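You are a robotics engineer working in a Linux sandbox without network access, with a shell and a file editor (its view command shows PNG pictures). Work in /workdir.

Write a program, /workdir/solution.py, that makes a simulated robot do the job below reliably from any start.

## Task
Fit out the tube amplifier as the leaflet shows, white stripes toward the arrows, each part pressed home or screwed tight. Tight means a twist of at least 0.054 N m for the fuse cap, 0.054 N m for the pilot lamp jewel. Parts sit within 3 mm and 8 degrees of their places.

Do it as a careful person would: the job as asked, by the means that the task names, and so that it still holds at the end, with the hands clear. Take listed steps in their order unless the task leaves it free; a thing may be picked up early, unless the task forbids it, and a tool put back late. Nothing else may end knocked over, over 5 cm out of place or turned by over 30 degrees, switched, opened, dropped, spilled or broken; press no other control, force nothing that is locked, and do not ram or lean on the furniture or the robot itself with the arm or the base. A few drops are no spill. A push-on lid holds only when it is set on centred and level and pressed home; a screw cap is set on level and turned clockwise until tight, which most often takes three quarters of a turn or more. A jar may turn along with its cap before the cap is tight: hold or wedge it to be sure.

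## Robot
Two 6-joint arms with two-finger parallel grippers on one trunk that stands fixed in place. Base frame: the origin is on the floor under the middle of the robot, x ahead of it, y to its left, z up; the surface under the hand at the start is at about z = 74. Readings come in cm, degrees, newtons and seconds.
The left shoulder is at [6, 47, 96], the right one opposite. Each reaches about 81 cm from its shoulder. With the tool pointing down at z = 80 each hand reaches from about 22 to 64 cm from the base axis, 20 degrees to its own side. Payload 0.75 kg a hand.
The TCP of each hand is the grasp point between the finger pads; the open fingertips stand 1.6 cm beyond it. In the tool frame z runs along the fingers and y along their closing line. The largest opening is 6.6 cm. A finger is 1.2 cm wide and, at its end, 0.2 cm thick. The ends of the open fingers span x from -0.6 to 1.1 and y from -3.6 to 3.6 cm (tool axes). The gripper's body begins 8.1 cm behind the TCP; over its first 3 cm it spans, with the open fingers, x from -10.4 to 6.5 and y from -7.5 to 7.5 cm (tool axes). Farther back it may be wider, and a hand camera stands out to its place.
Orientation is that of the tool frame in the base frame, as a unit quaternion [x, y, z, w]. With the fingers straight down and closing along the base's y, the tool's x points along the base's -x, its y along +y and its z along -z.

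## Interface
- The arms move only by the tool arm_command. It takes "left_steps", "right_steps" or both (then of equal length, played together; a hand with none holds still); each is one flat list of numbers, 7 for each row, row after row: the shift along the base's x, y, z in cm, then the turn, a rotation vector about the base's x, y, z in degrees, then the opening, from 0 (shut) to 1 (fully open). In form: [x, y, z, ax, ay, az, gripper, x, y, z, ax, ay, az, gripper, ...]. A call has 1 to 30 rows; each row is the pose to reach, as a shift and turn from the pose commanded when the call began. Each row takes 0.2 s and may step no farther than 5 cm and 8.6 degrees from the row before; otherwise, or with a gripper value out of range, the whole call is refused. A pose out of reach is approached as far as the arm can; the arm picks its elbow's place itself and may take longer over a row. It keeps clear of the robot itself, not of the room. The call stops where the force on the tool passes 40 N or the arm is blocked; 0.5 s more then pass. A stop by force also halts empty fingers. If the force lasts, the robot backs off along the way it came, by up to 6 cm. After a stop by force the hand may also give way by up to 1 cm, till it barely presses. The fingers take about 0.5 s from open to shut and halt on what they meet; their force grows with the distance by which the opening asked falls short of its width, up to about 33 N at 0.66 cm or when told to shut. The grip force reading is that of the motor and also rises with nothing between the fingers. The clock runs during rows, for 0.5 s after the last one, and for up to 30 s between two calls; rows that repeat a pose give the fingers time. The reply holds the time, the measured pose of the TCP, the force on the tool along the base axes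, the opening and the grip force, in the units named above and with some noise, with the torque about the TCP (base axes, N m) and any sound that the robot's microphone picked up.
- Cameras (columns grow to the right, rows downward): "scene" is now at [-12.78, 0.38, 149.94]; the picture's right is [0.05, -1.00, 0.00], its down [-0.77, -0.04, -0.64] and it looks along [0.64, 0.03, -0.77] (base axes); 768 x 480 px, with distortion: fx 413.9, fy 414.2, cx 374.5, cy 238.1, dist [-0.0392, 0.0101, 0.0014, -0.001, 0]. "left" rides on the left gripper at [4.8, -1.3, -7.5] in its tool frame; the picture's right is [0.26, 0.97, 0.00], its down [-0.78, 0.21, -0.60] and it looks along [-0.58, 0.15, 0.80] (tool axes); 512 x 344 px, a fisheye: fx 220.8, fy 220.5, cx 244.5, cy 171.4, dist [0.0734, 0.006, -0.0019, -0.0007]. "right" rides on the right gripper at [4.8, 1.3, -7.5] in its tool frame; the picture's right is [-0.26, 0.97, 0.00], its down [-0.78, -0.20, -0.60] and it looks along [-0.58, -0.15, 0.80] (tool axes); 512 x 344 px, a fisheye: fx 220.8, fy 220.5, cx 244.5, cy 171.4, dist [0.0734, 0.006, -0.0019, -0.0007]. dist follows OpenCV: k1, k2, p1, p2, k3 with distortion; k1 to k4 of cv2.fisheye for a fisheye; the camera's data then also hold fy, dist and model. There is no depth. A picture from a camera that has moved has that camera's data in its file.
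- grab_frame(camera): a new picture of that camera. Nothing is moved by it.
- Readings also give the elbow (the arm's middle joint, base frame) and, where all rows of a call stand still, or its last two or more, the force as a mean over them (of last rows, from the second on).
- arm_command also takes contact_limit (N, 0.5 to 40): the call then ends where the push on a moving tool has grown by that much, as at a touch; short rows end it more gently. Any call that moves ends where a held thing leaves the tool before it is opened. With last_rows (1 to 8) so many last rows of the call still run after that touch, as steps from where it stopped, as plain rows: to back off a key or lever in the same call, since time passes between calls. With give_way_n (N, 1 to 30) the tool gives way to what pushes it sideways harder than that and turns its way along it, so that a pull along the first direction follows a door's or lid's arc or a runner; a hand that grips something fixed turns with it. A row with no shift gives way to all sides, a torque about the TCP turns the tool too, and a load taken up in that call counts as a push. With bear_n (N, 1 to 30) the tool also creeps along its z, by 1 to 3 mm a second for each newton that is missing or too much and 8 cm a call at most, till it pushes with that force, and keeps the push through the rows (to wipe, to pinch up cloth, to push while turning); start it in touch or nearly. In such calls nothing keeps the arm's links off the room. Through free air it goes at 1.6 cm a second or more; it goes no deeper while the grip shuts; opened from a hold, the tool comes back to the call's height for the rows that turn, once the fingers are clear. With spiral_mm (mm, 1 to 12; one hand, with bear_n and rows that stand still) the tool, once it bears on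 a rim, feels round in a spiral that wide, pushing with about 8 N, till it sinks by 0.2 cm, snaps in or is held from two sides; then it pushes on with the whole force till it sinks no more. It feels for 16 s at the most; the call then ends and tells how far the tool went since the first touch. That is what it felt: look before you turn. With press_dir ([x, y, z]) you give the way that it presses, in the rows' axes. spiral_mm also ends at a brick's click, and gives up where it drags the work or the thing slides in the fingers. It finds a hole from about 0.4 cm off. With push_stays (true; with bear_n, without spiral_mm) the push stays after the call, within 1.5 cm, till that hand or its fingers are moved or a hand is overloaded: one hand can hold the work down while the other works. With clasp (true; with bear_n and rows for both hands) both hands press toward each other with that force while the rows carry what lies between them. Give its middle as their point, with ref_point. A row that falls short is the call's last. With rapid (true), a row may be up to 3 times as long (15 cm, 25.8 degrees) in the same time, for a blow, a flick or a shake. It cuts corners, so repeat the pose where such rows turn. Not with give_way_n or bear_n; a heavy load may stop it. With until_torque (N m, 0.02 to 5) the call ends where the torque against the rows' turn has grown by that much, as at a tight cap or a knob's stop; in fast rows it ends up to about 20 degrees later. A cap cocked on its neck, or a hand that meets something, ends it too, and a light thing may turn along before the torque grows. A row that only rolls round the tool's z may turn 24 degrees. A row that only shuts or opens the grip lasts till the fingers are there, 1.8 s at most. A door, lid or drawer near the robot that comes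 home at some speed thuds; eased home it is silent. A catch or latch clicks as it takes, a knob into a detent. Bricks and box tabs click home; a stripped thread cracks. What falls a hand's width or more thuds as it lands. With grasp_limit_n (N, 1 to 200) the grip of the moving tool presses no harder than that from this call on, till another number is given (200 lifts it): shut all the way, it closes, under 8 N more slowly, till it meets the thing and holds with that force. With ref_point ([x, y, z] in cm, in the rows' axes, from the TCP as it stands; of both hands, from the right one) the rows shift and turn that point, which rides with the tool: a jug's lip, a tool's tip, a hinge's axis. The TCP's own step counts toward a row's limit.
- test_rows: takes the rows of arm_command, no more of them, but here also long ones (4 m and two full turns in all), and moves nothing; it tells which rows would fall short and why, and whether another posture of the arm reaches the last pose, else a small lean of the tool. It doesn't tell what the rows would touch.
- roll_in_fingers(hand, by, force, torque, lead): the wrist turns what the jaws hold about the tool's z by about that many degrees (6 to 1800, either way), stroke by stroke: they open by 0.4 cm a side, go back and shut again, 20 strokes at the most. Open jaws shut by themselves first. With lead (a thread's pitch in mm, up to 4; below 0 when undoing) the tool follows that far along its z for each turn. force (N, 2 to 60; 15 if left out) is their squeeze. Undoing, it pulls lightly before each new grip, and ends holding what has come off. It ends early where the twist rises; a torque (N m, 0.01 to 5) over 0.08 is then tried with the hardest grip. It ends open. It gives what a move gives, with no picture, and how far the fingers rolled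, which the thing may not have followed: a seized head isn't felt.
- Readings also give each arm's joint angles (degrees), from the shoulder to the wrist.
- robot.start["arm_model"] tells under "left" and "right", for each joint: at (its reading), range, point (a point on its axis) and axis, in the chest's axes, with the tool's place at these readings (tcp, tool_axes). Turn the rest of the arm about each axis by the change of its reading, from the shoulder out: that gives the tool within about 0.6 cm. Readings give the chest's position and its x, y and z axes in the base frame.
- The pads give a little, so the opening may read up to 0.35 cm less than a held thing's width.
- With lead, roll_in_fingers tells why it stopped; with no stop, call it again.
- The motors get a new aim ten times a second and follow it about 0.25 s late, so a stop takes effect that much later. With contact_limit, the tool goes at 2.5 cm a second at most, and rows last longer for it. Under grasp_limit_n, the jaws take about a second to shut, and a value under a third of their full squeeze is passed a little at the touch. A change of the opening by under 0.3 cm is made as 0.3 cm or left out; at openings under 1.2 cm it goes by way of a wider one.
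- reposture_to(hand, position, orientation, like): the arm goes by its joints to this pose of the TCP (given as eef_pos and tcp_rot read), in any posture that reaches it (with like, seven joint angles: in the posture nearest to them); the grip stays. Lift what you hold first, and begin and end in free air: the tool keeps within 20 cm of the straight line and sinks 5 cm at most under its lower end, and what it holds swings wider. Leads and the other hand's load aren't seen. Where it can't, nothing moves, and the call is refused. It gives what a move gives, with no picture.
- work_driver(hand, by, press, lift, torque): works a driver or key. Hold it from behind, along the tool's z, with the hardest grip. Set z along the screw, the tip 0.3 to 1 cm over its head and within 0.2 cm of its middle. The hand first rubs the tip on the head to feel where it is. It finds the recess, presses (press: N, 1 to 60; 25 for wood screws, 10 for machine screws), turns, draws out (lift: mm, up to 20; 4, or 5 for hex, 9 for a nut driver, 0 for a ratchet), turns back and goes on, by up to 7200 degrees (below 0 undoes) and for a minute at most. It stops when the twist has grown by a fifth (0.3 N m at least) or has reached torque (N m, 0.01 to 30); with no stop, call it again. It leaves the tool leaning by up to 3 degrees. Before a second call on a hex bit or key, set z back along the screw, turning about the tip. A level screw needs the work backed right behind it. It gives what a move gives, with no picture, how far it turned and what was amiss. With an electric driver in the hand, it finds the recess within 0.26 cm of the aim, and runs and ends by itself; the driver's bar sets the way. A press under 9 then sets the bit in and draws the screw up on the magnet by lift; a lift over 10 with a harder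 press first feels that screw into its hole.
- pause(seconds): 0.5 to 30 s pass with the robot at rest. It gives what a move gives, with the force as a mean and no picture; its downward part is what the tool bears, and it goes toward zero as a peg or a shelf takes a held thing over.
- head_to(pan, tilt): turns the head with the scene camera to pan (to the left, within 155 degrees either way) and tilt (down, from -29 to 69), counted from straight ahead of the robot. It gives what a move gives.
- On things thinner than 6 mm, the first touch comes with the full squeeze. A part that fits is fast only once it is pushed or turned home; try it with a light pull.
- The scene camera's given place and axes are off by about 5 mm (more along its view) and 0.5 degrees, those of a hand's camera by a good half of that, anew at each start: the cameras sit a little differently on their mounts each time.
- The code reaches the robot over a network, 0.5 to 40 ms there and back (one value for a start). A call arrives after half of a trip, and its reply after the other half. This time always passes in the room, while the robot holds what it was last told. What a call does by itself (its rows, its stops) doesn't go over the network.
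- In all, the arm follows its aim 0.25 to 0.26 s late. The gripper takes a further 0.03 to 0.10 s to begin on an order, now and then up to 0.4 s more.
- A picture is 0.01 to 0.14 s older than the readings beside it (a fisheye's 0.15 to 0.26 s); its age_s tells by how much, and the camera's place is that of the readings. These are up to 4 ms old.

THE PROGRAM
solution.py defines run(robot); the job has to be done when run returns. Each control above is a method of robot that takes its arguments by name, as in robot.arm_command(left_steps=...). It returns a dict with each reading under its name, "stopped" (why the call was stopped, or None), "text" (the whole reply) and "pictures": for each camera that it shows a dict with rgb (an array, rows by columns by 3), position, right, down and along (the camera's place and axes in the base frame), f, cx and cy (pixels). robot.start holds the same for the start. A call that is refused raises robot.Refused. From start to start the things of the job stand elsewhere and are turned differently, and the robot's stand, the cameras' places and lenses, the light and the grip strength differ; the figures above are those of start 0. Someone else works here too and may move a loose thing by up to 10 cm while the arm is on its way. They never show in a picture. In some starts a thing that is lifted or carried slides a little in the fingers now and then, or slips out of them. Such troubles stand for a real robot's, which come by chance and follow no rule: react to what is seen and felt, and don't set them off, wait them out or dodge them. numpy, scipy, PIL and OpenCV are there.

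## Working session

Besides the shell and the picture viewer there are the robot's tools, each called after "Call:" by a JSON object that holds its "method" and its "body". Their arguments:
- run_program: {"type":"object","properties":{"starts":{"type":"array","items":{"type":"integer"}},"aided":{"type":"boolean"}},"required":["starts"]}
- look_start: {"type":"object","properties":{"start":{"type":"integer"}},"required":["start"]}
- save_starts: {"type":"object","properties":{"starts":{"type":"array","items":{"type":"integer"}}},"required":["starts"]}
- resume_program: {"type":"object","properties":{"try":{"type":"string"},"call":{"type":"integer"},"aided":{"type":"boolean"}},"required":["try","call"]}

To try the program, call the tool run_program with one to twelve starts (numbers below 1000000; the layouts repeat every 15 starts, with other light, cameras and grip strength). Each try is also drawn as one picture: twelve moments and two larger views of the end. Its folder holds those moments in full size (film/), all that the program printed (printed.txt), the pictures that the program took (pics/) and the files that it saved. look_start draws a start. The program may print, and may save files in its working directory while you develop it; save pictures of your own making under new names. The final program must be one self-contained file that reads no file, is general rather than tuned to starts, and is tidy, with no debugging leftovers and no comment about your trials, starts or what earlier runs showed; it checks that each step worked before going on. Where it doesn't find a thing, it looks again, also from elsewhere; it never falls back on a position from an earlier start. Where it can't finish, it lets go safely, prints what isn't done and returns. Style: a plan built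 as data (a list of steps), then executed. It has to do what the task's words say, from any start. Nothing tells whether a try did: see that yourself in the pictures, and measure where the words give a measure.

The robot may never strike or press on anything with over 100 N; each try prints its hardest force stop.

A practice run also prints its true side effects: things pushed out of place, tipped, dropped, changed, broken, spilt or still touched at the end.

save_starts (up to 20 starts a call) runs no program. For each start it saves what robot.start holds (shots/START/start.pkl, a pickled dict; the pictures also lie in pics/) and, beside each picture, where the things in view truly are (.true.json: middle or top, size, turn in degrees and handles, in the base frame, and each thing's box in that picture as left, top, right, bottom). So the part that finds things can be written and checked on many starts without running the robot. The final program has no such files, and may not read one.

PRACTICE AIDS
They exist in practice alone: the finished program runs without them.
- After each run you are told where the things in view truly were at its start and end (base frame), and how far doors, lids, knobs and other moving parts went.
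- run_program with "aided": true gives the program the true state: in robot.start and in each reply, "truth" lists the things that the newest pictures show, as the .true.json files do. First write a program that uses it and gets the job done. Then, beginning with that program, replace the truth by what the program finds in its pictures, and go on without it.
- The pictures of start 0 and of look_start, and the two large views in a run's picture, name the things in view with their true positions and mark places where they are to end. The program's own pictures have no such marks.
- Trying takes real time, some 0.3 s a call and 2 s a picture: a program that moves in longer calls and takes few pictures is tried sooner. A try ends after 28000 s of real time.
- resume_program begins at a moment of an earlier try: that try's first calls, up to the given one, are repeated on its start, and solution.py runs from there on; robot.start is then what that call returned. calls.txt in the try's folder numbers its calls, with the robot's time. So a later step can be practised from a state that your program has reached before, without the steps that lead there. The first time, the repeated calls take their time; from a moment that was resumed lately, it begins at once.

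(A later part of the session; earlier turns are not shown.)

```bash
cd /workdir; cat src/60_planning.py src/80_plan.py; cat dev/trace.py dev/harness.py dev/go_on.py dev/sum.py
```

```text
# ---------------------------------------------------------------- choosing grips and ways

LEANS, HEADINGS = rad(np.arange(-12, 67, 6)), rad(np.arange(-180, 180, 6))
HEADING_STEP = HEADINGS[1] - HEADINGS[0]
TWIST_COST = 3.0
STROKE_COST = 40.0  # of screwing with strokes of one heading step


@dataclass
class Grip:
    """How a hand takes an upright part: at which height over its foot, with what lean and heading."""
    kind: Kind
    height: float
    lean: float
    heading: float

    @property
    def pad(self):
        """The point of the tool that lies on the part's axis."""
        return np.array([0.08 if self.kind.fastening == "screw" else 0.3, 0.0, 1.0])

    @property
    def width(self):
        return 2 * self.kind.radius_at(self.height)

    @property
    def opening(self):
        return self.width + (0.8 if self.kind.fastening == "screw" else 1.2)

    @property
    def clear(self):
        """How far the hand has to rise to be clear of the part."""
        return self.kind.height - self.height + 2.2

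    def tool(self, foot, turn=0.0):
        return tool_pose(foot + self.height * UP, self.heading + turn, self.lean) @ pose(-self.pad)


def awkwardness(arm, room, tool, opening, rise):
    """How badly a tool pose, entered from rise above, suits the arm and the room; infinite where it won't do."""
    joints = arm.joints_for(tool)
    if joints is None:
        return np.inf
    elbow, roll, pitch, spin = np.degrees(joints[2:])
    if elbow < 35 or pitch < 15 or abs(roll) > 110 or abs(spin) > 155 or arm.joints_for(raised(tool, rise)) is None:
        return np.inf
    gap = room.clearance(tool, opening)
    if gap < 0:
        return np.inf
    return (max(0, 3 - elbow / 20) ** 2 + max(0, 2.6 - pitch / 15) ** 2 + (roll / 70) ** 2
            + max(0, 1.6 - 2.5 * gap) ** 2 + (room.trespass(apply(tool, HAND_BODY)) / 1.5) ** 2)


def grip_at(kind, index):
    height, lean, heading = index
    return Grip(kind, kind.grips[height], LEANS[lean], HEADINGS[heading % len(HEADINGS)])


def grip_costs(arm, room, kind, foot):
    """The awkwardness of all grips of a part that stands on foot, by height, lean and heading."""
    costs = np.zeros((len(kind.grips), len(LEANS), len(HEADINGS)))
    for index in np.ndindex(costs.shape):
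        grip = grip_at(kind, index)
        rise = max(grip.clear, kind.rim - kind.home + 3)
        costs[index] = (awkwardness(arm, room, grip.tool(foot), grip.opening, rise)
                        + ((grip.lean - kind.lean) / rad(40)) ** 2)
    return costs


def cheapest(costs):
    index = np.unravel_index(np.argmin(costs), costs.shape)
    return costs[index], index


def swept(costs, steps):
    """The worst cost on the way from each heading to the one so many steps on."""
    return np.max([np.roll(costs, -step, axis=2) for step in range(min(0, steps), max(0, steps) + 1)], axis=0)


def with_strokes(costs):
    """The costs of grips for screwing: the longer a stroke can be made clockwise from there, the better."""
    return np.min([swept(costs, -steps) + STROKE_COST / steps for steps in range(2, 21)], axis=0)


def stroke_end(arm, room, grip, foot, way):
    """How far a grip can be turned one way about a part that stands on foot."""
    turn = 0.0
    while abs(turn) < rad(80) and awkwardness(arm, room, grip.tool(foot, turn + way * rad(3)), grip.opening, 0) < 7:
        turn += way * rad(3)
    return turn


@dataclass
class Move:
    """Taking a part with a grip and turning it by an angle: on the way to its seat, or only where it stands."""
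    cost: float
    part: Part
    grip: Grip
    turn: float
    in_place: bool = False


def plan_move(part, at_part, at_seat, seat):
    """The best next move for a part, from the costs of the grips where it stands and at its seat."""
    kind, count = part.kind, len(HEADINGS)
    if not kind.stripe:
        cost, index = cheapest(at_part + at_seat.min(axis=2, keepdims=True))
        return Move(cost, part, grip_at(kind, index), HEADINGS[np.argmin(at_seat[index[:2]])] - HEADINGS[index[2]])
    turn = wrap(yaw_of(seat) - yaw_of(part.frame))
    needed = round(turn / HEADING_STEP)
    direct = [cheapest(at_part + np.roll(at_seat, -steps, axis=2)) for steps in range(count)]
    moves = [Move(direct[needed % count][0], part, grip_at(kind, direct[needed % count][1]), turn)]
    further = np.arange(-count // 2, count // 2)
    for steps in [*range(-24, -1), *range(2, 25)]:
        cost, index = cheapest(swept(at_part, steps))
        rest = min(direct[(needed - steps - more) % count][0] + (2 * TWIST_COST + abs(more) if more else 0)
                   for more in further)
        moves.append(Move(TWIST_COST + 0.5 * cost + rest, part, grip_at(kind, index), steps * HEADING_STEP, True))
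    return min(moves, key=lambda move: move.cost)


def plumb_line(arm, tool, level):
    """The joints along a tool pose's plumb line, from there up to a level or as far as the arm gets."""
    line = []
    for rise in np.arange(0, max(level - tool[2, 3], 0) + 1.99, 2):
        joints = arm.joints_for(raised(tool, rise))
        if joints is None:
            break
        line.append(joints)
    return line


def crossing(arm, start, end, tuck):
    """Joints from start to end, with the arm tucked in on the way, and how far the hand has come at each."""
    shares = np.linspace(0, 1, 13)
    path = start + np.outer(shares, end - start) + tuck * np.outer(np.sin(np.pi * shares), [0, -1, 1.3, 0, -0.3, 0])
    corners = np.array([apply(arm.tool_at(joints), [(-6, 0, -9), (0, 5, 1), (0, -5, 1)]) for joints in path])
    gone = np.r_[0, np.cumsum(norm(np.diff(corners, axis=0), axis=2).max(axis=1) + 1e-6)]
    marks = np.linspace(0, gone[-1], 1 + 3 * (1 + int(gone[-1] / 3.5)))
    return np.array([np.interp(marks, gone, angles) for angles in path.T]).T, marks


def find_way(arm, room, goal, points):
    """Joints that bring points of the tool clear of the room to a pose: up, across and down."""
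    start, best = arm.tool, (-np.inf, None)
    for tuck, rise in itertools.product(rad([0, 12, 24]), range(0, 31, 2)):
        level = max(start[2, 3], goal[2, 3]) + rise
        up, down = plumb_line(arm, start, level) or [arm.joints], plumb_line(arm, goal, level)[::-1]
        if not down:
            raise Trouble(f"the {arm.side} arm can't reach there")
        across, gone = crossing(arm, up[-1], down[0], tuck)
        spare = np.inf
        for joints, gap in zip(across, np.minimum(2.6, 0.8 + 0.45 * np.minimum(gone, gone[-1] - gone))):
            placed = apply(arm.tool_at(joints), points)
            spare = min(spare, room.gaps(placed).min() - gap, 1.5 - room.trespass(placed) if gap > 2 else np.inf)
            if spare < best[0]:
                break
        way = up[1:] + up[-1:] + list(across[3:-1:3]) + down[:1] + down
        if spare >= 0:
            return way
        best = max(best, (spare, way), key=lambda entry: entry[0])
    if best[0] < -1.0:
        raise Trouble(f"there is no free way for the {arm.side} arm")
    return best[1]


def vantage(arm, room, target, heading, distances, slopes):
    """A tool pose, well clear of the room, from which the camera sees a point along a heading; None if none."""
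    for distance, slope, askew in itertools.product(distances, rad(slopes), rad([12, 26])):
        tool = tool_pose([0, 0, 0], heading, rad(54) - slope + askew)
        eye = target + distance * (np.sin(slope) * UP - np.cos(slope) * rot_z(heading)[:, 0])
        tool[:3, 3] = eye - tool[:3, :3] @ arm.camera_in_tool()[:3, 3]
        if (room.gaps(np.linspace(target, eye, 20)[2:]).min() > 0.2
                and awkwardness(arm, room, raised(tool, -1), FULL_OPENING, 6) < 8
                and all(room.clearance(raised(tool, rise), FULL_OPENING) > 0.7 for rise in (-1, 5, 10, 15))):
            return tool
    return None


# ---------------------------------------------------------------- the plan
# The leaflet's steps in their order; within a step, the far seats come first.

PLAN = [
    [(POWER, OCTALS[3]), (POWER, OCTALS[2]), (POWER, OCTALS[1]), (POWER, OCTALS[0])],
    [(RECTIFIER, OCTALS[4]), (CAPACITOR, OCTALS[5]), (CAPACITOR, OCTALS[6])],
    [(FUSE, FUSE_HOLDER), (PREAMP, NOVALS[2]), (PREAMP, NOVALS[1]), (PREAMP, NOVALS[0])],
    [(FUSE_CAP, FUSE_HOLDER), (SHIELD, NOVALS[2]), (SHIELD, NOVALS[1]), (SHIELD, NOVALS[0])],
    [(JEWEL, LAMP), (KNOB, SHAFTS[0]), (KNOB, SHAFTS[1]), (KNOB, SHAFTS[2])],
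]
TRIES = 5


def attempt(robot, action, *arguments):
    """Carry out an action; False, with the reason printed, if it doesn't work out."""
    try:
        action(*arguments)
    except (Trouble, robot.Refused) as trouble:
        print(f"{action.__name__}: {trouble}")
        return False
    return True


def execute(fitter, plan):
    """Work through the plan, up to the first step that can't be finished; tells the fittings that are left."""
    robot, left = fitter.robot, [fitting for step in plan for fitting in step]
    for step in plan:
        for fitting in step:
            for _ in range(TRIES):
                if attempt(robot, fitter.fit, *fitting):
                    left.remove(fitting)
                    break
                if not any(attempt(robot, fitter.recover) for _ in range(2)):
                    return left
        if any(fitting in left for fitting in step):
            break
    return left


def run(robot):
    fitter = Fitter(robot)
    ready = attempt(robot, fitter.set_up) and attempt(robot, fitter.survey)
    left = execute(fitter, PLAN) if ready else [fitting for step in PLAN for fitting in step]
    if ready:
        attempt(robot, fitter.free_hands)
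        for arm in fitter.arms:
            attempt(robot, fitter.park, arm)
    for kind, spot in left:
        print(f"Not done: the {kind.name} at {spot[0]:.1f}, {spot[1]:.1f} cm from the middle of the chassis.")
    if not left:
        print("All parts are fitted.")

# ---- development tracing (never part of the final program)
import pickle as _pk, base64 as _b64, copy as _copy
KINDS=(POWER,RECTIFIER,CAPACITOR,PREAMP,FUSE,FUSE_CAP,SHIELD,JEWEL,KNOB)
def kind_named(n): return [k for k in KINDS if k.name==n][0]
TN={POWER:'power',RECTIFIER:'rectif',CAPACITOR:'capac',PREAMP:'preamp',SHIELD:'shield',KNOB:'knob',FUSE:'fuse',FUSE_CAP:'fuse cap',JEWEL:'jewel'}
class _P(_pk.Pickler):
    def persistent_id(s,o):
        if isinstance(o,Kind): return ('kind',o.name)
        if isinstance(o,type) and o.__name__ in('Fitter','Bench','Part','Arm','Load','Grip','Move','Picture'): return ('class',o.__name__)
        if type(o).__name__=='_Rec': return ('robot',0)
def freeze(o):
    import io; f=io.BytesIO(); _P(f,2).dump(o); return f.getvalue()
def thaw(b,robot=None):
    import io; u=_pk.Unpickler(io.BytesIO(b))
    class U(_pk.Unpickler):
        def persistent_load(s,i): return kind_named(i[1]) if i[0]=='kind' else globals()[i[1]] if i[0]=='class' else robot
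    return U(io.BytesIO(b)).load()
F=None
def snap(tag):
    for a in F.arms: a.reply={**a.reply,'pictures':{},'truth':None}
    F.robot.note('snap',(tag,freeze(F)))
def say(*a): print('[%d]'%F.robot.n,*a)
def truth_local(kind,near):
    """true foot place in the chassis frame, yaw, tilt"""
    T=F.robot.truth or []; c=[t for t in T if 'chassis' in t['name']]
    if c: F.true_c=pose([*c[0]['centre'][:2],PLATE_Z],rot_z(rad(c[0]['yaw'])))
    if not hasattr(F,'true_c'): return ''
    w=apply(F.true_c,near); ts=[t for t in T if TN[kind] in t['name'] and norm(np.array(t['centre'][:2])-w[:2])<3]
    if not ts: return ''
    t=ts[0]; l=apply(inverse(F.true_c),[*t['centre'][:2],t['foot_top_z'][0]])
    return 'TRUE d %s yaw %.0f tilt %s'%(l-near,np.degrees(wrap(rad(t['yaw'])-yaw_of(F.true_c))),t['tilt'])
def _wrap(cls,name,before=None,after=None):
    old=getattr(cls,name) if cls else globals()[name]
    def new(*a,**k):
        if before: before(*a,**k)
        r=old(*a,**k)
        if after: after(r,*a,**k)
        return r
    new.__name__=name
    if cls: setattr(cls,name,new)
    else: globals()[name]=new
FITS=[]; FIXES=[]
def _init(r,s,robot):
    global F; F=s
def loc(frame,C=None):
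    L=inverse(F.bench.chassis if C is None else C)@frame
    return '%s yaw %.1f tilt %s'%(L[:3,3],np.degrees(yaw_of(L)),np.degrees(L[:2,2]).round(1))
def _fit(s,kind,spot): say('=====',kind.name,spot[:2]); snap(('fit',kind.name,spot))
def _choose(r,s,kind,seat):
    a,m=r; g=m.grip; say('choose',a.side,m.part.place,'cost %.1f h %.1f lean %.0f head %.0f turn %.0f'%(m.cost,g.height,*np.degrees([g.lean,g.heading,m.turn])),'sure %.1f views %d'%(m.part.certainty,len(m.part.viewed)) if kind.stripe else '','TWIST'*m.in_place)
def _locate(r,s,part,pictures,spread):
    if spread==0.3: return
    L=inverse(s.chassis)@part.frame; say(' locate',len(pictures),r,'%.2f'%FITS[-1][1],part.place[:2],truth_local(part.kind,L[:3,3]))
    F.robot.note('locate',(part.kind.name,part.frame,r,FITS[-1][1]))
def _stripe(r,s,frame,p,others):
    if s in [l.part for l in F.loads.values()]: say('  stripe %.0f turn %.0f sure %.1f'%(np.degrees(wrap(yaw_of(frame@r)-yaw_of(F.bench.chassis))),np.degrees(yaw_of(r)),s.certainty))
    F.robot.note('stripe',(s.kind.name,frame,r,[(o.kind.name,o.frame) for o in others]))
def _view(r,s,arm):
    l=s.loads[arm]; W=arm.tool@l.held; L=inverse(r)@W; k=len(FITS)-s.nfits; fs=FITS[-k:]
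    say(' view',None,'fits',' '.join('%.2f'%f[1] for f in fs[-2:]),'moved',W[:3,3]-apply(arm.tool,s.first[:3,3]),'own %.2f %.2f'%(fs[0][1],fs[1][1]) if k>2 else '','marks',[f and f.marks for f in FIXES[-k//2:]],'at',loc(W,r),truth_local(l.part.kind,L[:3,3]))
    F.robot.note('view',(l.part.kind.name,W,arm.tool@l.taken,r,FITS[-2][:2],FITS[-1][:2]))
    F.robot.note('view2',(l.part.kind.name,[(p.n,p.pose,p.hands) for p in PICS[-1]],GUESS[-1],[f[:2] for f in fs],[(o.kind.name,o.frame) for o in s.bench.others(l.part)]))
def _lower(r,a,tool,point,*x,**k): say(' lower h %.2f off'%r,(apply(a.tool,point)-apply(tool,point))[:2],'rot',np.degrees(difference(a.tool,tool)[3:]).round(1),'F',a.reply[a.side+'_wrist_force'])
def _press(r,a,point,*x,**k): say(' pressed',loc(a.tool@F.loads[a].held),a.sounds)
def _check(r,s,arm,part):
    W,S,sc=FITS[-1][0],GUESS[-1],FITS[-1][1]
    say(' END fit %.2f'%sc,W[:3,3]-S[:3,3],'tilt %.1f'%np.degrees(norm(W[:2,2])),'marks',FIXES[-1] and FIXES[-1].marks,truth_local(part.kind,apply(inverse(s.bench.chassis),part.place)))
    F.robot.note('check',(part.kind.name,W,S,sc))
def _took(r,s,arm,part,grip):
    s.first=s.loads[arm].held; say(' took opening %.2f of %.2f'%(arm.opening,grip.width),'pad off',apply(arm.tool,grip.pad)-part.place-grip.height*UP)
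def _line(r,a,*tools,**k):
    if k.get('push')==3:
        l=F.loads[a]; say('  stroke head %.0f twist %.3f open %.2f'%(np.degrees(wrap(yaw_of(a.tool)+np.pi)),a.twist,a.opening),'pad off',apply(a.tool,l.grip.pad)-apply(tools[-1],l.grip.pad),'' if r else 'STOP')
GUESS=[]; PICS=[None]
_wrap(Fitter,'__init__',None,_init); _wrap(Fitter,'fit',_fit); _wrap(Fitter,'choose',None,_choose); _wrap(Bench,'locate',None,_locate)
_wrap(None,'fit_part',lambda k,g,p,*a,**kw:(GUESS.append(g),PICS.__setitem__(0,p)),lambda r,*a,**k:FITS.append(r)); _wrap(None,'fix_on_chassis',None,lambda r,*a,**k:FIXES.append(r)); _wrap(Part,'sight_stripe',None,_stripe)
_wrap(Fitter,'view_load',lambda s,*a,**k:setattr(s,'nfits',len(FITS)),_view); _wrap(Arm,'lower',None,_lower); _wrap(Arm,'press',None,_press); _wrap(Fitter,'is_seated',None,_check)
_wrap(Fitter,'take',None,_took); _wrap(Arm,'line_to',None,_line); _wrap(Fitter,'recover',lambda s:snap(('recover',)))
_wrap(Fitter,'put_back',lambda s,a:say('put back'))
_wrap(Fitter,'survey',None,lambda r,s:say('survey',len(s.bench.parts),s.bench.chassis[:2,3],[(p.kind.name[:6],p.place[:2].round(1).tolist()) for p in s.bench.parts if p.kind in LOOSE_PARTS and not p.fitted]))
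_wrap(Arm,'look',None,lambda r,a:(setattr(r,'n',F.robot.n),F.robot.note('look',(a.side,r.pose,r.hands))))
def resumed(robot):
    global F; F=thaw(_b64.b64decode(min(STATES,key=lambda e:norm(np.array(e[0])-np.r_[robot.start['left_eef_pos'],robot.start['right_eef_pos']]))[1]),robot)
    for a in F.arms: a.take(robot.start)
    return F
def rest_of_plan(f): return [[(k,s) for k,s in st if not any(p.fitted and p.kind is k and norm(apply(inverse(f.bench.chassis),p.place)[:2]-s[:2])<1 for p in f.bench.parts)] for st in PLAN]


# ---- development harness
import pickle as _pickle, traceback as _tb, time as _time, zlib as _zlib
np.set_printoptions(precision=2,suppress=True,linewidth=200)
class _Rec:
    def __init__(s,r):
        s._r=r; s.start=r.start; s.Refused=r.Refused; s.n=0; s.truth=r.start.get('truth'); s.f=open('log.pkl','wb'); s._put('start',{},r.start)
    def _put(s,name,kw,rep):
        rep=dict(rep); rep['pictures']={c:{**p,'rgb':None} for c,p in rep.get('pictures',{}).items()}
        _pickle.dump((s.n,name,kw,rep),s.f); s.f.flush()
    def note(s,name,obj): _pickle.dump((s.n,'note:'+name,None,obj),s.f); s.f.flush()
    def __getattr__(s,name):
        def f(**kw):
            s.n+=1; rep=getattr(s._r,name)(**kw); s._put(name,kw,rep)
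            if name!='grab_frame' and extras(rep).replace('stops so far','').count(':')>int('stops so far' in rep['text']) and 'truth' not in extras(rep): print('   [%d]'%s.n,extras(rep)[:300])
            if 'truth' in rep: s.truth=rep['truth']
            return rep
        return f
    def __reduce__(s): return (int,())
def extras(rep):
    std=('eef_pos','tcp_rot','wrist_force','moment','opening','finger_force','joint angles','elbow','chest','head pan','clock','joints allow','mean force')
    return ' | '.join(l for l in rep['text'].split('\n') if not any(k in l.split(':')[0] for k in std))
_run=run
def run(robot):
    r=_Rec(robot); t=_time.time()
    try: _run(r)
    except Exception: _tb.print_exc(file=__import__('sys').stdout)
    print('real time %.0f, cpu %.0f, calls %d'%(_time.time()-t,_time.process_time(),r.n))

_execute=execute
def execute(fitter,plan):
    return [f for st in plan for f in _execute(fitter,[st])]
import sys,glob,re
for d in sorted(glob.glob('/workdir/runs/%s*'%sys.argv[1])):
    out=[];cur=None
    for l in open(d+'/printed.txt'):
        l=l.rstrip(); m=re.match(r'\[(\d+)\] ===== (\S+)( cap)?',l)
        if m: cur={'k':m[2][:3]+('C' if m[3] else ''),'n':m[1],'x':'','hop':-2,'press':0,'st':0}; out.append(cur); continue
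        if cur is None:
            if not l.startswith('['): print('   !',l[:150])
            continue
        if ' view ' in l: cur['hop']+=1; cur['x']+='w'*('own' in l)
        elif ' pressed' in l: cur['press']+=1
        elif ' stroke ' in l: cur['st']+=1
        elif 'TWIST' in l: cur['x']+='T'
        elif 'put back' in l: cur['x']+='B'
        elif ' END' in l:
            m=re.search(r'yaw (-?\d+) tilt (\d+)',l)
            if m and cur['k'] in('pow','rec','cap','pre') and abs(int(m[1]))>3: cur['x']+=' yaw'+m[1]
            if float(re.search(r'END fit (\S+)',l)[1])<0.36: cur['x']+=' end'+re.search(r'END fit (\S+)',l)[1]
            if m and int(m[2])>3: cur['x']+=' tilt'+m[2]
        elif re.match(r'\s+\[\d+\]',l):
            m=re.search(r'stopped[^:]*: ([^;(]*)|heard: ([^|]*)',l)
            if m and m[0]!='heard: snap' and 'snap' not in m[0]: cur['x']+=' <%s %s>'%(l.split()[0],(m[1] or m[2])[:28])
        elif not l.startswith('['): cur['x']+=' !'+l[:90]
    print(d.split('/')[-1],' '.join('%s@%s%s%s%s%s;'%(c['k'],c['n'],' h%d'%c['hop'] if c['hop']>0 else '',' p%d'%c['press'] if c['press']>1 else '',' s%d'%c['st'] if c['st'] else '',c['x']) for c in out if c['hop']>0 or c['press']>1 or c['st'] or c['x']))
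```

```bash
cd /workdir; cat src/70_fitter.py
```

```text
# ---------------------------------------------------------------- doing the job

PARKED = (22.0, 51.0, 105.0)
HEAD_VIEWS = [(0, 48), (18, 52), (-18, 52), (0, 38)]  # pan and tilt in degrees
CALIBRATION_VIEWS = [  # the left tool's place in the chassis frame, its heading and lean in degrees
    ((-10, -6, 15), -20, 10), ((-8, -7, 12), -55, 5), ((-4, -9, 11), -45, 35), ((-13, -6, 12), 10, 30),
    ((-16, -4, 12), -30, -10), ((-15, -6, 11), -75, 20), ((-8, -9, 9), -10, 10), ((-12, -8, 15), -35, 40)]
SEARCH_VIEWS = [((28, 34, 99), 0), ((30, 12, 99), 0), ((46, 36, 101), 0), ((48, 30, 101), -50)]  # place, heading
STRIPE_HEADINGS = rad(np.arange(-150, 151, 15))
SURE_STRIPE = 9.0  # log-odds
HOPS = [(0, 0), (0, 0), (0, 0), (1, 0), (-1, 0), (0, 1), (0, -1)]  # where a part is aimed, try after try
FIRM, SLID = (0.08, 0.08, 0.8), (0.45, 6.0)  # how far a part may have slid (cm) and tilted (degrees) in the fingers
COAXING_FORCE, PRESS_FORCE = 15.0, 35.0
SCREW_SQUEEZE = 12.0  # newtons: the fingers then slip at over twice the twist that counts as tight
SCREW_TURNS = (3.5, 7.0)  # the least and the most that the hand turns


@dataclass
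class Load:
    """A part in a hand: its pose in the tool frame as first known and as last seen, and where it came from."""
    part: Part
    grip: Grip
    taken: np.ndarray
    held: np.ndarray
    origin: np.ndarray

    @property
    def foot(self):
        return self.held[:3, 3]


def checked(moved, arm):
    if not moved:
        raise Trouble(f"the {arm.side} arm was stopped: {arm.reply['stopped']}")


def upright(frame):
    return pose(frame[:3, 3], rot_z(yaw_of(frame)))


class Fitter:
    """The robot at the bench."""

    def __init__(self, robot):
        self.robot, self.bench = robot, Bench()
        self.arms = [Arm(robot, side) for side in SHOULDERS]
        self.loads = {}
        self.attempts = []  # the moves made so far for the seat in hand

    # ------------------------------------------------------------ getting about

    def other(self, arm):
        return self.arms[arm is self.arms[0]]

    def travel(self, arm, goal, opening=None):
        """Bring the tool, with what it holds, to a pose from above."""
        load = self.loads.get(arm)
        points = hand_points(max(arm.opening, opening or 0))
        if load:
            points = np.vstack([points, apply(load.held, hull_points(load.part.kind))])
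        room = self.bench.room(load and load.part, self.other(arm))
        checked(arm.follow(find_way(arm, room, goal, points), 2, opening), arm)

    def lift(self, arm, height):
        checked(arm.line_to(raised(arm.tool, height), pace=0.7), arm)

    def park(self, arm):
        goal = tool_pose(np.multiply(PARKED, [1, arm.sign, 1]), 0)
        if norm(arm.tool[:3, 3] - goal[:3, 3]) > 5:
            self.travel(arm, goal)
        if arm.was_stopped:
            arm.swing_to(arm.joints)

    def clear_for(self, arm):
        self.park(self.other(arm))
        if arm.was_stopped and arm not in self.loads:
            self.park(arm)

    # ------------------------------------------------------------ looking round

    def scene(self, pan, tilt):
        self.robot.head_to(pan=pan, tilt=tilt)
        return Picture(self.robot.grab_frame(camera="scene")["pictures"]["scene"])

    def set_up(self):
        """Find the chassis, and calibrate both arms on it."""
        bench, views = self.bench, []
        for arm in self.arms:
            arm.swing_to(arm.joints_for(tool_pose(np.multiply(PARKED, [1, arm.sign, 1]), 0)))
        for view in HEAD_VIEWS:
            if bench.chassis is None:
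                bench.chassis = find_chassis(self.scene(*view))
        if bench.chassis is None:
            raise Trouble("the chassis is not to be seen")
        for arm in self.arms:
            home, count = arm.tool, 0
            arm.line_to(tool_pose([42, 24 * arm.sign, 99], 0, rad(15)))
            for place, heading, lean in CALIBRATION_VIEWS:
                tool = tool_pose(apply(bench.chassis, np.multiply(place, [arm.sign, 1, 1])),
                                 arm.sign * rad(heading), rad(lean))
                while arm.joints_for(tool) is None:
                    tool[:2, 3] += 0.02 * (SHOULDERS[arm.side] - tool[:3, 3])[:2]
                checked(arm.line_to(tool), arm)
                picture = arm.look()
                fix = fix_on_chassis(picture, inverse(bench.chassis) @ picture.pose, 1.0, rad(3), 2.0 if count else 3.5)
                if fix is not None:
                    views.append((arm, picture.joints, fix))
                    bench.chassis, count = calibrate(views, bench.chassis), count + 1
            arm.line_to(raised(arm.tool, 4), home)
            if count < 5:
                raise Trouble(f"the {arm.side} hand's camera can't make out the chassis")

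    def survey(self):
        """Look for the parts that are not fitted yet: with the head, and if need be with the hands."""
        bench = self.bench
        for arm in self.arms:
            self.park(arm)
        bench.parts = [part for part in bench.parts if part.fitted or part.kind not in LOOSE_PARTS]
        for view in HEAD_VIEWS:
            picture = self.scene(*view)
            fix = fix_on_chassis(picture, inverse(bench.chassis) @ picture.pose, 0.5, rad(0.6), 2.0, bench.parts)
            if fix is not None:
                picture.pose = bench.chassis @ fix.camera
            if bench.search(picture):
                return
        for arm, (place, heading) in itertools.product(self.arms, SEARCH_VIEWS):
            self.clear_for(arm)
            self.travel(arm, tool_pose(np.multiply(place, [1, arm.sign, 1]), arm.sign * rad(heading), rad(-10)))
            if bench.search(arm.look()):
                return

    def inspect(self, arm, part):
        """Look at a part from ever new sides till its stripe is found; its neighbours' are noted on the way."""
        room, (radius, low, high) = self.bench.room(), part.kind.stripe
        views = {heading: vantage(arm, room, part.place + rot_z(heading) @ [-radius - 0.1, 0, (low + high) / 2],
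                                  heading, (12, 14, 16, 18, 21), (42, 52, 32, 62))
                 for heading in STRIPE_HEADINGS if part.certainty < SURE_STRIPE and heading not in part.viewed}
        views = {heading: tool for heading, tool in views.items() if tool is not None}
        while views and part.certainty < SURE_STRIPE:
            part.viewed.append(max(views, key=part.worth_of_view))
            self.travel(arm, views.pop(part.viewed[-1]), FULL_OPENING)
            picture = arm.look()
            for other in self.bench.waiting(part.kind):
                if self.bench.locate(other, [picture], 0.3):
                    other.frame = other.frame @ other.sight_stripe(other.frame, picture, self.bench.others(other))

    # ------------------------------------------------------------ taking and holding a part

    def take(self, arm, part, grip):
        """Grip a standing part."""
        bench = self.bench
        self.travel(arm, raised(grip.tool(part.place), grip.clear), grip.opening)
        pictures = [arm.look()]
        if not bench.locate(part, pictures, 0.5):
            bench.decoys.append((part.kind, part.place))
            raise Trouble(f"the {part.kind.name} is not where it was")
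        tool = grip.tool(part.place)
        arm.settle(raised(tool, grip.clear - 0.5), grip.pad, across=0.25, height=0.6, tries=3)
        checked(arm.line_to(raised(tool, 1.0), pace=0.8), arm)
        pictures.append(arm.look())
        if not bench.locate(part, pictures[1:], 0.15) or not bench.locate(part, pictures, 0.1):
            raise Trouble(f"the {part.kind.name} is not between the fingers")
        tool = grip.tool(part.place)
        arm.settle(raised(tool, 0.8), grip.pad, across=0.15, height=0.45, tries=3)
        arm.lower(tool, grip.pad, step=0.45)
        arm.settle(tool, grip.pad, across=0.12, height=0.2, tries=3)
        held = self.close_on(arm, part.frame, grip)
        self.loads[arm] = Load(part, grip, held, held, upright(arm.tool @ held))

    @staticmethod
    def close_on(arm, frame, grip):
        """Shut the fingers on a part that has this pose; tells its pose in the tool frame, as they centre it."""
        arm.shut()
        if not -0.5 < arm.opening - grip.width < 0.3:
            raise Trouble(f"the fingers did not close on the {grip.kind.name}")
        held = inverse(arm.tool) @ frame
        held[1, 3] = 0.0
        held[:3, :3] = rot_vec(np.cross(held[:3, 2], held[:3, 2] * [1, 0, 1])) @ held[:3, :3]
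        return held

    def fit_load(self, arm, picture, ahead, along, tilt):
        """The held part's pose, if it may have slid (cm) and tilted (degrees) so much, and how well that fits."""
        load, across = self.loads[arm], arm.tool[:3, 1]
        guess = arm.tool @ load.taken
        axis = guess[:3, 2]
        onward, pivot = np.cross(across, axis), -load.grip.height * axis
        freedom = ([np.r_[shift, 0, 0, 0] for shift in (0.1 * across, ahead * onward, along * axis)]
                   + [np.r_[np.cross(turn, pivot), turn] for turn in (rad(tilt) * across, rad(0.7) * onward)])
        return fit_part(load.part.kind, guess, [picture], freedom, self.bench.others(load.part))[:2]

    def view_load(self, arm):
        """See how the part lies in the hand. Tells where the chassis is seen."""
        load, picture = self.loads[arm], arm.look()
        kind, chassis = load.part.kind, self.bench.chassis_in(picture)
        if kind is FUSE:
            picture.hands = []  # the rough outline of the fingers would cover its upper cap
        frame, score = self.fit_load(arm, picture, *FIRM)
        slid, slid_score = self.fit_load(arm, picture, min(0.25, kind.radius / 3), *SLID)
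        if slid_score > score + (0.1 if kind is FUSE else 0.06):
            frame, score = slid, slid_score
        if score < 0.22:
            raise Trouble(f"the {kind.name} is not to be seen in the hand")
        load.held = inverse(arm.tool) @ frame
        if kind.stripe:
            turn = load.part.sight_stripe(frame, picture, self.bench.others(load.part))
            load.taken, load.held, load.origin = load.taken @ turn, load.held @ turn, load.origin @ turn
        return chassis

    def let_go(self, arm):
        """Open the fingers and rise clear of the part, which stays as it stands."""
        load = self.loads.pop(arm)
        load.part.frame = upright(arm.tool @ load.held)
        arm.open_to(load.grip.opening)
        self.lift(arm, load.grip.clear)

    def enter(self, arm, hole, depth, push=0.0):
        """Lower the held part into a hole of this depth, helped by a push (N); on meeting the rim, aim anew.

        hole gives the part's pose in it from where the chassis is seen. Tells that pose.
        """
        load, chassis = self.loads[arm], self.bench.chassis
        kind = load.part.kind

        def aim():
            tool = hole(chassis) @ inverse(load.held)
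            if arm.joints_for(tool) is None or self.bench.room(load.part).clearance(tool, load.grip.width) < -0.3:
                raise Trouble(f"the {kind.name} can't be set in with this grip")
            return tool

        for _ in range(3):
            self.clear_for(arm)
            self.travel(arm, raised(aim(), depth + 2.5))
            chassis = self.view_load(arm)
            if norm(difference(aim(), arm.tool)[3:]) < rad(12):
                break
        for hop in HOPS:
            checked(arm.line_to(raised(aim(), depth + 1.6), pace=0.5), arm)
            arm.settle(raised(aim(), depth + 1.3), load.foot, across=0.2, tries=2)
            chassis = self.view_load(arm)
            tool = pose(0.13 * rot_z(load.grip.heading) @ [*hop, 0]) @ aim()
            if norm(difference(tool, arm.tool)[3:]) > rad(2):
                checked(arm.line_to(raised(tool, depth + 1.6), pace=0.5), arm)
            arm.settle(raised(tool, depth + 0.9), load.foot, tries=8)
            height = arm.lower(tool, load.foot, depth, max(0.35, depth / 10))
            if push and 0.52 * depth < height < depth + 0.1 and norm(arm.aside_of(tool, load.foot)) < 0.25:
                arm.press(load.foot, push)
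                height = arm.height_over(tool, load.foot)
            if height < 0.52 * depth and norm(arm.aside_of(tool, load.foot)) < 0.6:
                return hole(chassis)
            arm.relax()
            self.lift(arm, depth + 1.0 - height)
        raise Trouble(f"the {kind.name} does not find its seat")

    def put_back(self, arm):
        """Stand the held part where it came from."""
        load = self.loads[arm]
        depth = RACK_Z - load.part.kind.stand
        self.clear_for(arm)
        if load.part.kind in LOOSE_PARTS:
            self.travel(arm, raised(load.origin, 2) @ inverse(load.held))
            arm.lower(raised(load.origin, -0.2) @ inverse(load.held), load.foot)
        elif norm(apply(arm.tool, load.foot) - load.origin[:3, 3]) < 0.5 * depth:
            arm.lower(load.origin @ inverse(load.held), load.foot, depth)
        else:
            self.enter(arm, lambda _: load.origin, depth)
        arm.relax()
        self.let_go(arm)
        load.part.frame[2, 3] = load.part.kind.stand

    def turn_in_place(self, arm, angle):
        """Turn the held part where it stands, and let go of it."""
        load = self.loads[arm]
        axis, start = pose(load.origin[:3, 3]), arm.tool
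        turns = [axis @ pose(turn=rot_z(turn)) @ inverse(axis) for turn in np.linspace(0, angle, 30)]
        checked(arm.line_to(*[turn @ start for turn in turns], pace=1.4, push=2), arm)
        load.origin = turns[-1] @ load.origin
        self.put_back(arm)
        load.part.doubt_stripe()

    # ------------------------------------------------------------ fastening a part

    def press_home(self, arm, seat):
        """Press the held part till it snaps in. If it doesn't, let it right itself and grip it afresh."""
        load = self.loads[arm]
        kind, grip = load.part.kind, load.grip
        for attempt in range(3):
            if arm.heard_snap:
                return
            if attempt:
                height = apply(arm.tool, load.foot)[2] - seat[2, 3]
                if height > 0.4:
                    break
                frame = raised(upright(seat), 0.1)
                arm.open_to(grip.opening)
                arm.line_to(frame @ inverse(load.taken), pace=0.5)
                arm.settle(frame @ inverse(load.taken), grip.pad, across=0.1, height=0.3)
                load.held = self.close_on(arm, frame, grip)
            arm.press(load.foot, PRESS_FORCE)
        if not arm.heard_snap:
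            load.part.doubt_stripe()
            raise Trouble(f"the {kind.name} does not snap in")

    def screw_down(self, arm, seat):
        """Turn the held part clockwise, stroke by stroke, till the fingers slip on it; False if no twist builds up."""
        load = self.loads[arm]
        load.grip.heading = yaw_of(arm.tool) + np.pi
        grip, foot, room = load.grip, seat[:3, 3] - 0.5 * load.part.kind.short * UP, self.bench.room(load.part)
        first, last = (stroke_end(arm, room, grip, foot, way) for way in (1, -1))
        start, turned, twists = 0.0, 0.0, []
        while turned < 2 * np.pi * SCREW_TURNS[1] and len(twists) < 150:
            arm.shut(SCREW_SQUEEZE)
            before = arm.tool
            if abs(arm.opening - grip.width) < 0.3:
                arm.line_to(*[grip.tool(foot, turn) for turn in np.arange(start, last - 0.01, -rad(6))], push=3)
            twists.append(arm.twist)
            stroke = wrap(yaw_of(before) - yaw_of(arm.tool))
            turned += stroke
            arm.relax()
            if turned > 2 * np.pi * SCREW_TURNS[0] and np.mean(twists[-4:]) > np.mean(twists[:4]) + 0.04:
                return True
            arm.open_to(grip.opening)
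            arm.line_to(*[grip.tool(foot, turn) for turn in np.arange(first, start - stroke - 0.05, -rad(6))[::-1]])
            arm.settle(grip.tool(foot, first), grip.pad, across=0.1, height=0.12, tries=4)
            start = first
        return False

    def is_seated(self, arm, part):
        """Whether a hand that has just let go of a part sees it in its seat."""
        picture = arm.look()
        seat = self.bench.chassis_in(picture) @ inverse(self.bench.chassis) @ part.frame
        freedom = np.diag([0.04, 0.04, 0.2, rad(1), rad(1), 0])[:5]
        floor = PLATE_Z + part.kind.rim if part.kind is FUSE else 0.0
        return fit_part(part.kind, seat, [picture], freedom, self.bench.others(part), floor)[1] > 0.3

    def check(self, arm, part):
        """See that a part sits in its seat; if the first look leaves doubt, look again from higher up."""
        for _ in range(3):
            if self.is_seated(arm, part):
                return
            self.lift(arm, 1.5)
        self.bench.parts.remove(part)
        raise Trouble(f"the {part.kind.name} is not to be seen in its seat")

    # ------------------------------------------------------------ one part from start to end

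    def choose(self, kind, seat):
        """The arm and the move by which a part of this kind gets to its seat most easily."""
        bench, best = self.bench, (None, Move(np.inf, None, None, 0))
        parts = bench.waiting(kind)
        if not parts:
            raise Trouble(f"no {kind.name} is to be seen")
        for arm in sorted(self.arms, key=lambda arm: norm(SHOULDERS[arm.side] - parts[0].place)):
            if best[1].cost < np.inf:
                break
            self.clear_for(arm)
            for part in parts if kind.stripe else []:
                self.inspect(arm, part)
            at_seat = grip_costs(arm, bench.room(), kind, raised(seat, kind.short)[:3, 3])
            if kind.fastening == "screw":
                at_seat = with_strokes(at_seat)
            for part in parts:
                at_part = grip_costs(arm, bench.room(part), kind, part.place) + self.misgivings(part)
                best = min(best, (arm, plan_move(part, at_part, at_seat, seat)), key=lambda entry: entry[1].cost)
        if best[0] is None:
            raise Trouble(f"no {kind.name} can be brought to its place")
        return best

    def misgivings(self, part):
        """Costs by lean and heading for a part with a doubtful stripe, and for grips like those that failed."""
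        costs = 0.5 * max(0, SURE_STRIPE - part.certainty) if part.kind.stripe else 0.0
        for place, grip in self.attempts:
            if norm(place - part.place) < 2:
                unlike = ((LEANS[:, None] - grip.lean) / rad(12)) ** 2 + (wrap(HEADINGS - grip.heading) / rad(20)) ** 2
                costs = costs + 1 + 3 * np.exp(-unlike)
        return costs

    def fetch(self, kind, seat):
        """Take a part for a seat, turning it first if need be. Tells the arm, and the yaw that it gets there."""
        for _ in range(4):
            arm, move = self.choose(kind, seat)
            self.attempts.append((move.part.place, move.grip))
            self.take(arm, move.part, move.grip)
            if not move.in_place:
                self.lift(arm, 3.0)
                return arm, yaw_of(seat) if kind.stripe else yaw_of(move.part.frame) + move.turn
            self.turn_in_place(arm, move.turn)
            self.attempts.pop()
        raise Trouble(f"the {kind.name} can't be turned to suit")

    def fit(self, kind, spot):
        """Fit a part of a kind at a spot of the chassis."""
        chassis = self.bench.chassis
        arm, yaw = self.fetch(kind, chassis @ pose([*spot[:2], kind.home]))
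        load, seat = self.loads[arm], pose([*spot[:2], kind.home], rot_z(yaw - yaw_of(chassis)))
        arm.sounds.clear()
        try:
            seen = self.enter(arm, lambda chassis: chassis @ raised(seat, kind.short),
                              kind.rim - kind.home - kind.short, COAXING_FORCE * (kind.fastening == "snap"))
        except Trouble:
            load.part.doubt_stripe()
            raise
        if kind.fastening == "snap":
            self.press_home(arm, seen)
        slack = kind.fastening == "screw" and not self.screw_down(arm, seen)
        self.let_go(arm)
        load.part.frame, load.part.fitted = chassis @ seat, True
        self.clear_for(arm)
        self.check(arm, load.part)
        if slack:
            raise Trouble(f"the {kind.name} does not get tight")
        self.attempts.clear()

    def free_hands(self):
        """Put back what the hands hold, and open them."""
        for arm in self.arms:
            if arm.grip == 0:
                arm.relax()
            if arm in self.loads and arm.opening > 0.5 * self.loads[arm].grip.width:
                self.lift(arm, 2)
                self.put_back(arm)
            elif arm.grip == 0:
                self.loads.pop(arm, None)
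                arm.open_to(arm.opening + 1.2)

    def recover(self):
        self.free_hands()
        self.survey()
```

```bash
cd /workdir; cp -r src dev/src_032; ls runs | tail -20; ls runs/032*_67* 2>/dev/null | head; cat dev/logs.py dev/th.py dev/state.py dev/e30.py; grep -l printed.txt dev/*.py
```

```text
027_start60
027_start61
027_start62
027_start63
027_start64
027_start65
027_start69
027_start70
028_start60
029_start62
030_start62
031_start60
032_start66
032_start67
032_start68
032_start71
032_start72
032_start73
032_start74
032_start77
import sys,pickle,glob,os; sys.path.insert(0,'/workdir/dev')
from lib import *; from mont import mont
np.set_printoptions(precision=2,suppress=True,linewidth=220)
def load(run):
    f=open(f'/workdir/runs/{run}/log.pkl','rb'); out=[]
    while True:
        try: out.append(pickle.load(f))
        except EOFError: return out
def picfiles(run,cam):
    return sorted(glob.glob(f'/workdir/runs/{run}/pics/*_{cam}.png'),key=lambda a:int(os.path.basename(a).split('_')[0]))
def pictures(run,log=None):
    """call number -> Picture"""
    log=log or load(run); out={}; fs={c:picfiles(run,c) for c in ('left','right','scene')}; k={c:0 for c in fs}
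    if not log[0][3]['pictures']:
        for c in fs: k[c]=len(fs[c])-sum(c in r.get('pictures',{}) for n,nm,kw,r in log if not nm.startswith('note'))
    for n,name,kw,rep in log:
        if name.startswith('note'): continue
        if 'left_eef_pos' in rep: last=rep
        for c,p in rep.get('pictures',{}).items():
            if k[c]>=len(fs[c]): continue
            out[(n,c) if name=='start' else n]=(c,p,fs[c][k[c]],last); k[c]+=1
    return out
def getpic(e):
    c,p,f=e[:3]; P=Picture({**p,'rgb':cv2.imread(f)[...,::-1]}); P.cam=c; P.file=f; return P
def readpose(rep,h): return pose(rep[h+'_eef_pos'],Rotation.from_quat(rep[h+'_tcp_rot']).as_matrix())
class FakeRobot:
    def __init__(s,start): s.start=start
def arms_of(log,n=None):
    st=[r for k,nm,kw,r in log if nm=='note:state' and (n is None or k<=n)][-1]; arms={}
    for s in st[0]:
        a=arms[s]=Arm.__new__(Arm); a.side=s; a.sign=1 if s=='left' else -1
        a.errors,a.mount,a.aim,a.way=st[0][s][:4]; a.sounds=[]; a.take(log[0][3])
    return (arms,)+tuple(st[1:])
def posed(e,arms):
    p=getpic(e); a=arms[p.cam]; a.take(e[3]); p.joints=a.joints; p.opening=a.opening; p.tool=a.tool_at(p.joints); p.pose=p.tool@a.camera_in_tool(); p.hands=[(p.tool,p.opening)]; return p
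def canvas(p,s=3,gamma=0.7):
    im=np.clip(255*(p.rgb[...,::-1]/255.)**gamma,0,255).astype(np.uint8); return cv2.resize(im,None,fx=s,fy=s,interpolation=cv2.INTER_CUBIC)
def draw(im,px,s=3,col=(0,255,0),closed=False):
    cv2.polylines(im,[np.round(((np.asarray(px)+.5)*s-.5)*16).astype(np.int32)],closed,col,1,cv2.LINE_AA,4)
def ring(r,z,n=40):
    a=np.linspace(0,2*np.pi,n); return np.c_[r*np.cos(a),r*np.sin(a),z+0*a]
def truth_at(log,n):
    return [r for k,nm,kw,r in log if k<=n and not nm.startswith('note') and 'truth' in r][-1]['truth']

def crop(im,p,pt,half,s):
    u,v=p.project(np.array(pt,float)); u=int(np.clip(u*s,0,im.shape[1]));v=int(np.clip(v*s,0,im.shape[0])); im=cv2.copyMakeBorder(im,half,half,half,half,0); return im[v:v+2*half,u:u+2*half].copy()
def overlay(p,kind,F,s=5,half=200,gamma=0.75,both=False):
    im=canvas(p,s,gamma); raw=im.copy(); pcs=apply(F,edges_of(kind,apply(inverse(F),p.pose[:3,3])))
    hid=np.zeros(len(pcs),bool)
    for t,o in p.hands: hid|=behind_fingers(p,pcs,t,o).any(axis=1)
    for c,h in zip(pcs,hid): draw(im,p.project(c[1:3]),s,(0,0,255) if h else (0,255,0))
    c=apply(F,[0,0,kind.height/2])
    return np.hstack([crop(raw,p,c,half,s),crop(im,p,c,half,s)]) if both else crop(im,p,c,half,s)

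from types import SimpleNamespace as NS
KINDS={k.name:k for k in (POWER,RECTIFIER,CAPACITOR,PREAMP,FUSE,FUSE_CAP,SHIELD,JEWEL,KNOB)}
TN={POWER:'power',RECTIFIER:'rectif',CAPACITOR:'capac',PREAMP:'preamp',SHIELD:'shield',KNOB:'knob',FUSE:'fuse',FUSE_CAP:'fuse cap',JEWEL:'jewel'}
class Run:
    def __init__(s,run):
        s.name=run=run if '_' in run else [os.path.basename(r) for r in glob.glob('/workdir/runs/*_start'+run)][-1]
        s.log=load(run); s.P=pictures(run,s.log); s.looks={n:r for n,nm,k,r in s.log if nm=='note:look'}
        s.replies={n:r for n,nm,k,r in s.log if not nm.startswith('note')}
    def notes(s,name): return [(n,r) for n,nm,k,r in s.log if nm=='note:'+name]
    def pic(s,n):
        p=getpic(s.P[n])
        if n in s.looks: _,p.pose,p.hands=s.looks[n]; p.tool,p.opening=p.hands[0]
        return p
    def truth(s,n,kind,place):
        ts=[t for t in s.replies[n].get('truth',[]) if TN[kind] in t['name'] and norm(np.array(t['centre'][:2])-place[:2])<2.5]
        return ts[0] if ts else None
from logs import *
import lib,io
def thaw(b,robot=None):
    class U(pickle.Unpickler):
        def persistent_load(s,i): return KINDS[i[1]] if i[0]=='kind' else getattr(lib,i[1]) if i[0]=='class' else robot
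    return U(io.BytesIO(b)).load()
def state(R,n=0): return thaw([r for m,r in R.notes('snap') if m>=n][0][1])
def trueC(R):
    c=[t for t in R.log[0][3]['truth'] if 'chassis' in t['name']][0]; return c
"""state.py RUN  -> list snapshots;  state.py RUN:CALL RUN:CALL ... -> dev/st.py (picked by the arms' readings)"""
import sys,pickle,base64; sys.path.insert(0,'/workdir/dev')
from logs import load
def snaps(run):
    L=load(run); off=sum(1 for l in open(f'/workdir/runs/{run}/calls.txt') if l.strip())-max(n for n,nm,k,r in L if not nm.startswith('note'))
    return [(n+off,r,[q['left_eef_pos']+q['right_eef_pos'] for m,a,b,q in L if m<=n and not a.startswith('note') and 'left_eef_pos' in q][-1]) for n,nm,k,r in L if nm=='note:snap']
if ':' not in sys.argv[1]: print([(n,*r[0][:2]) for n,r,k in snaps(sys.argv[1])])
else:
    out=[]
    for a in sys.argv[1:]:
        run,c=a.split(':'); out.append([(k,base64.b64encode(r[1])) for n,r,k in snaps(run) if n==int(c)][-1])
    open('/workdir/dev/st.py','w').write('STATES=%r\n'%out)

def _run0(robot):
    f=resumed(robot); left=execute(f,[[(FUSE,FUSE_HOLDER)]]); print(len(left),"left")
    for a in f.arms: f.park(a)
run=_run0
dev/sum.py
dev/t20.py
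dev/t31.py
dev/t33.py
dev/t40.py
dev/t42.py
dev/t45.py
```

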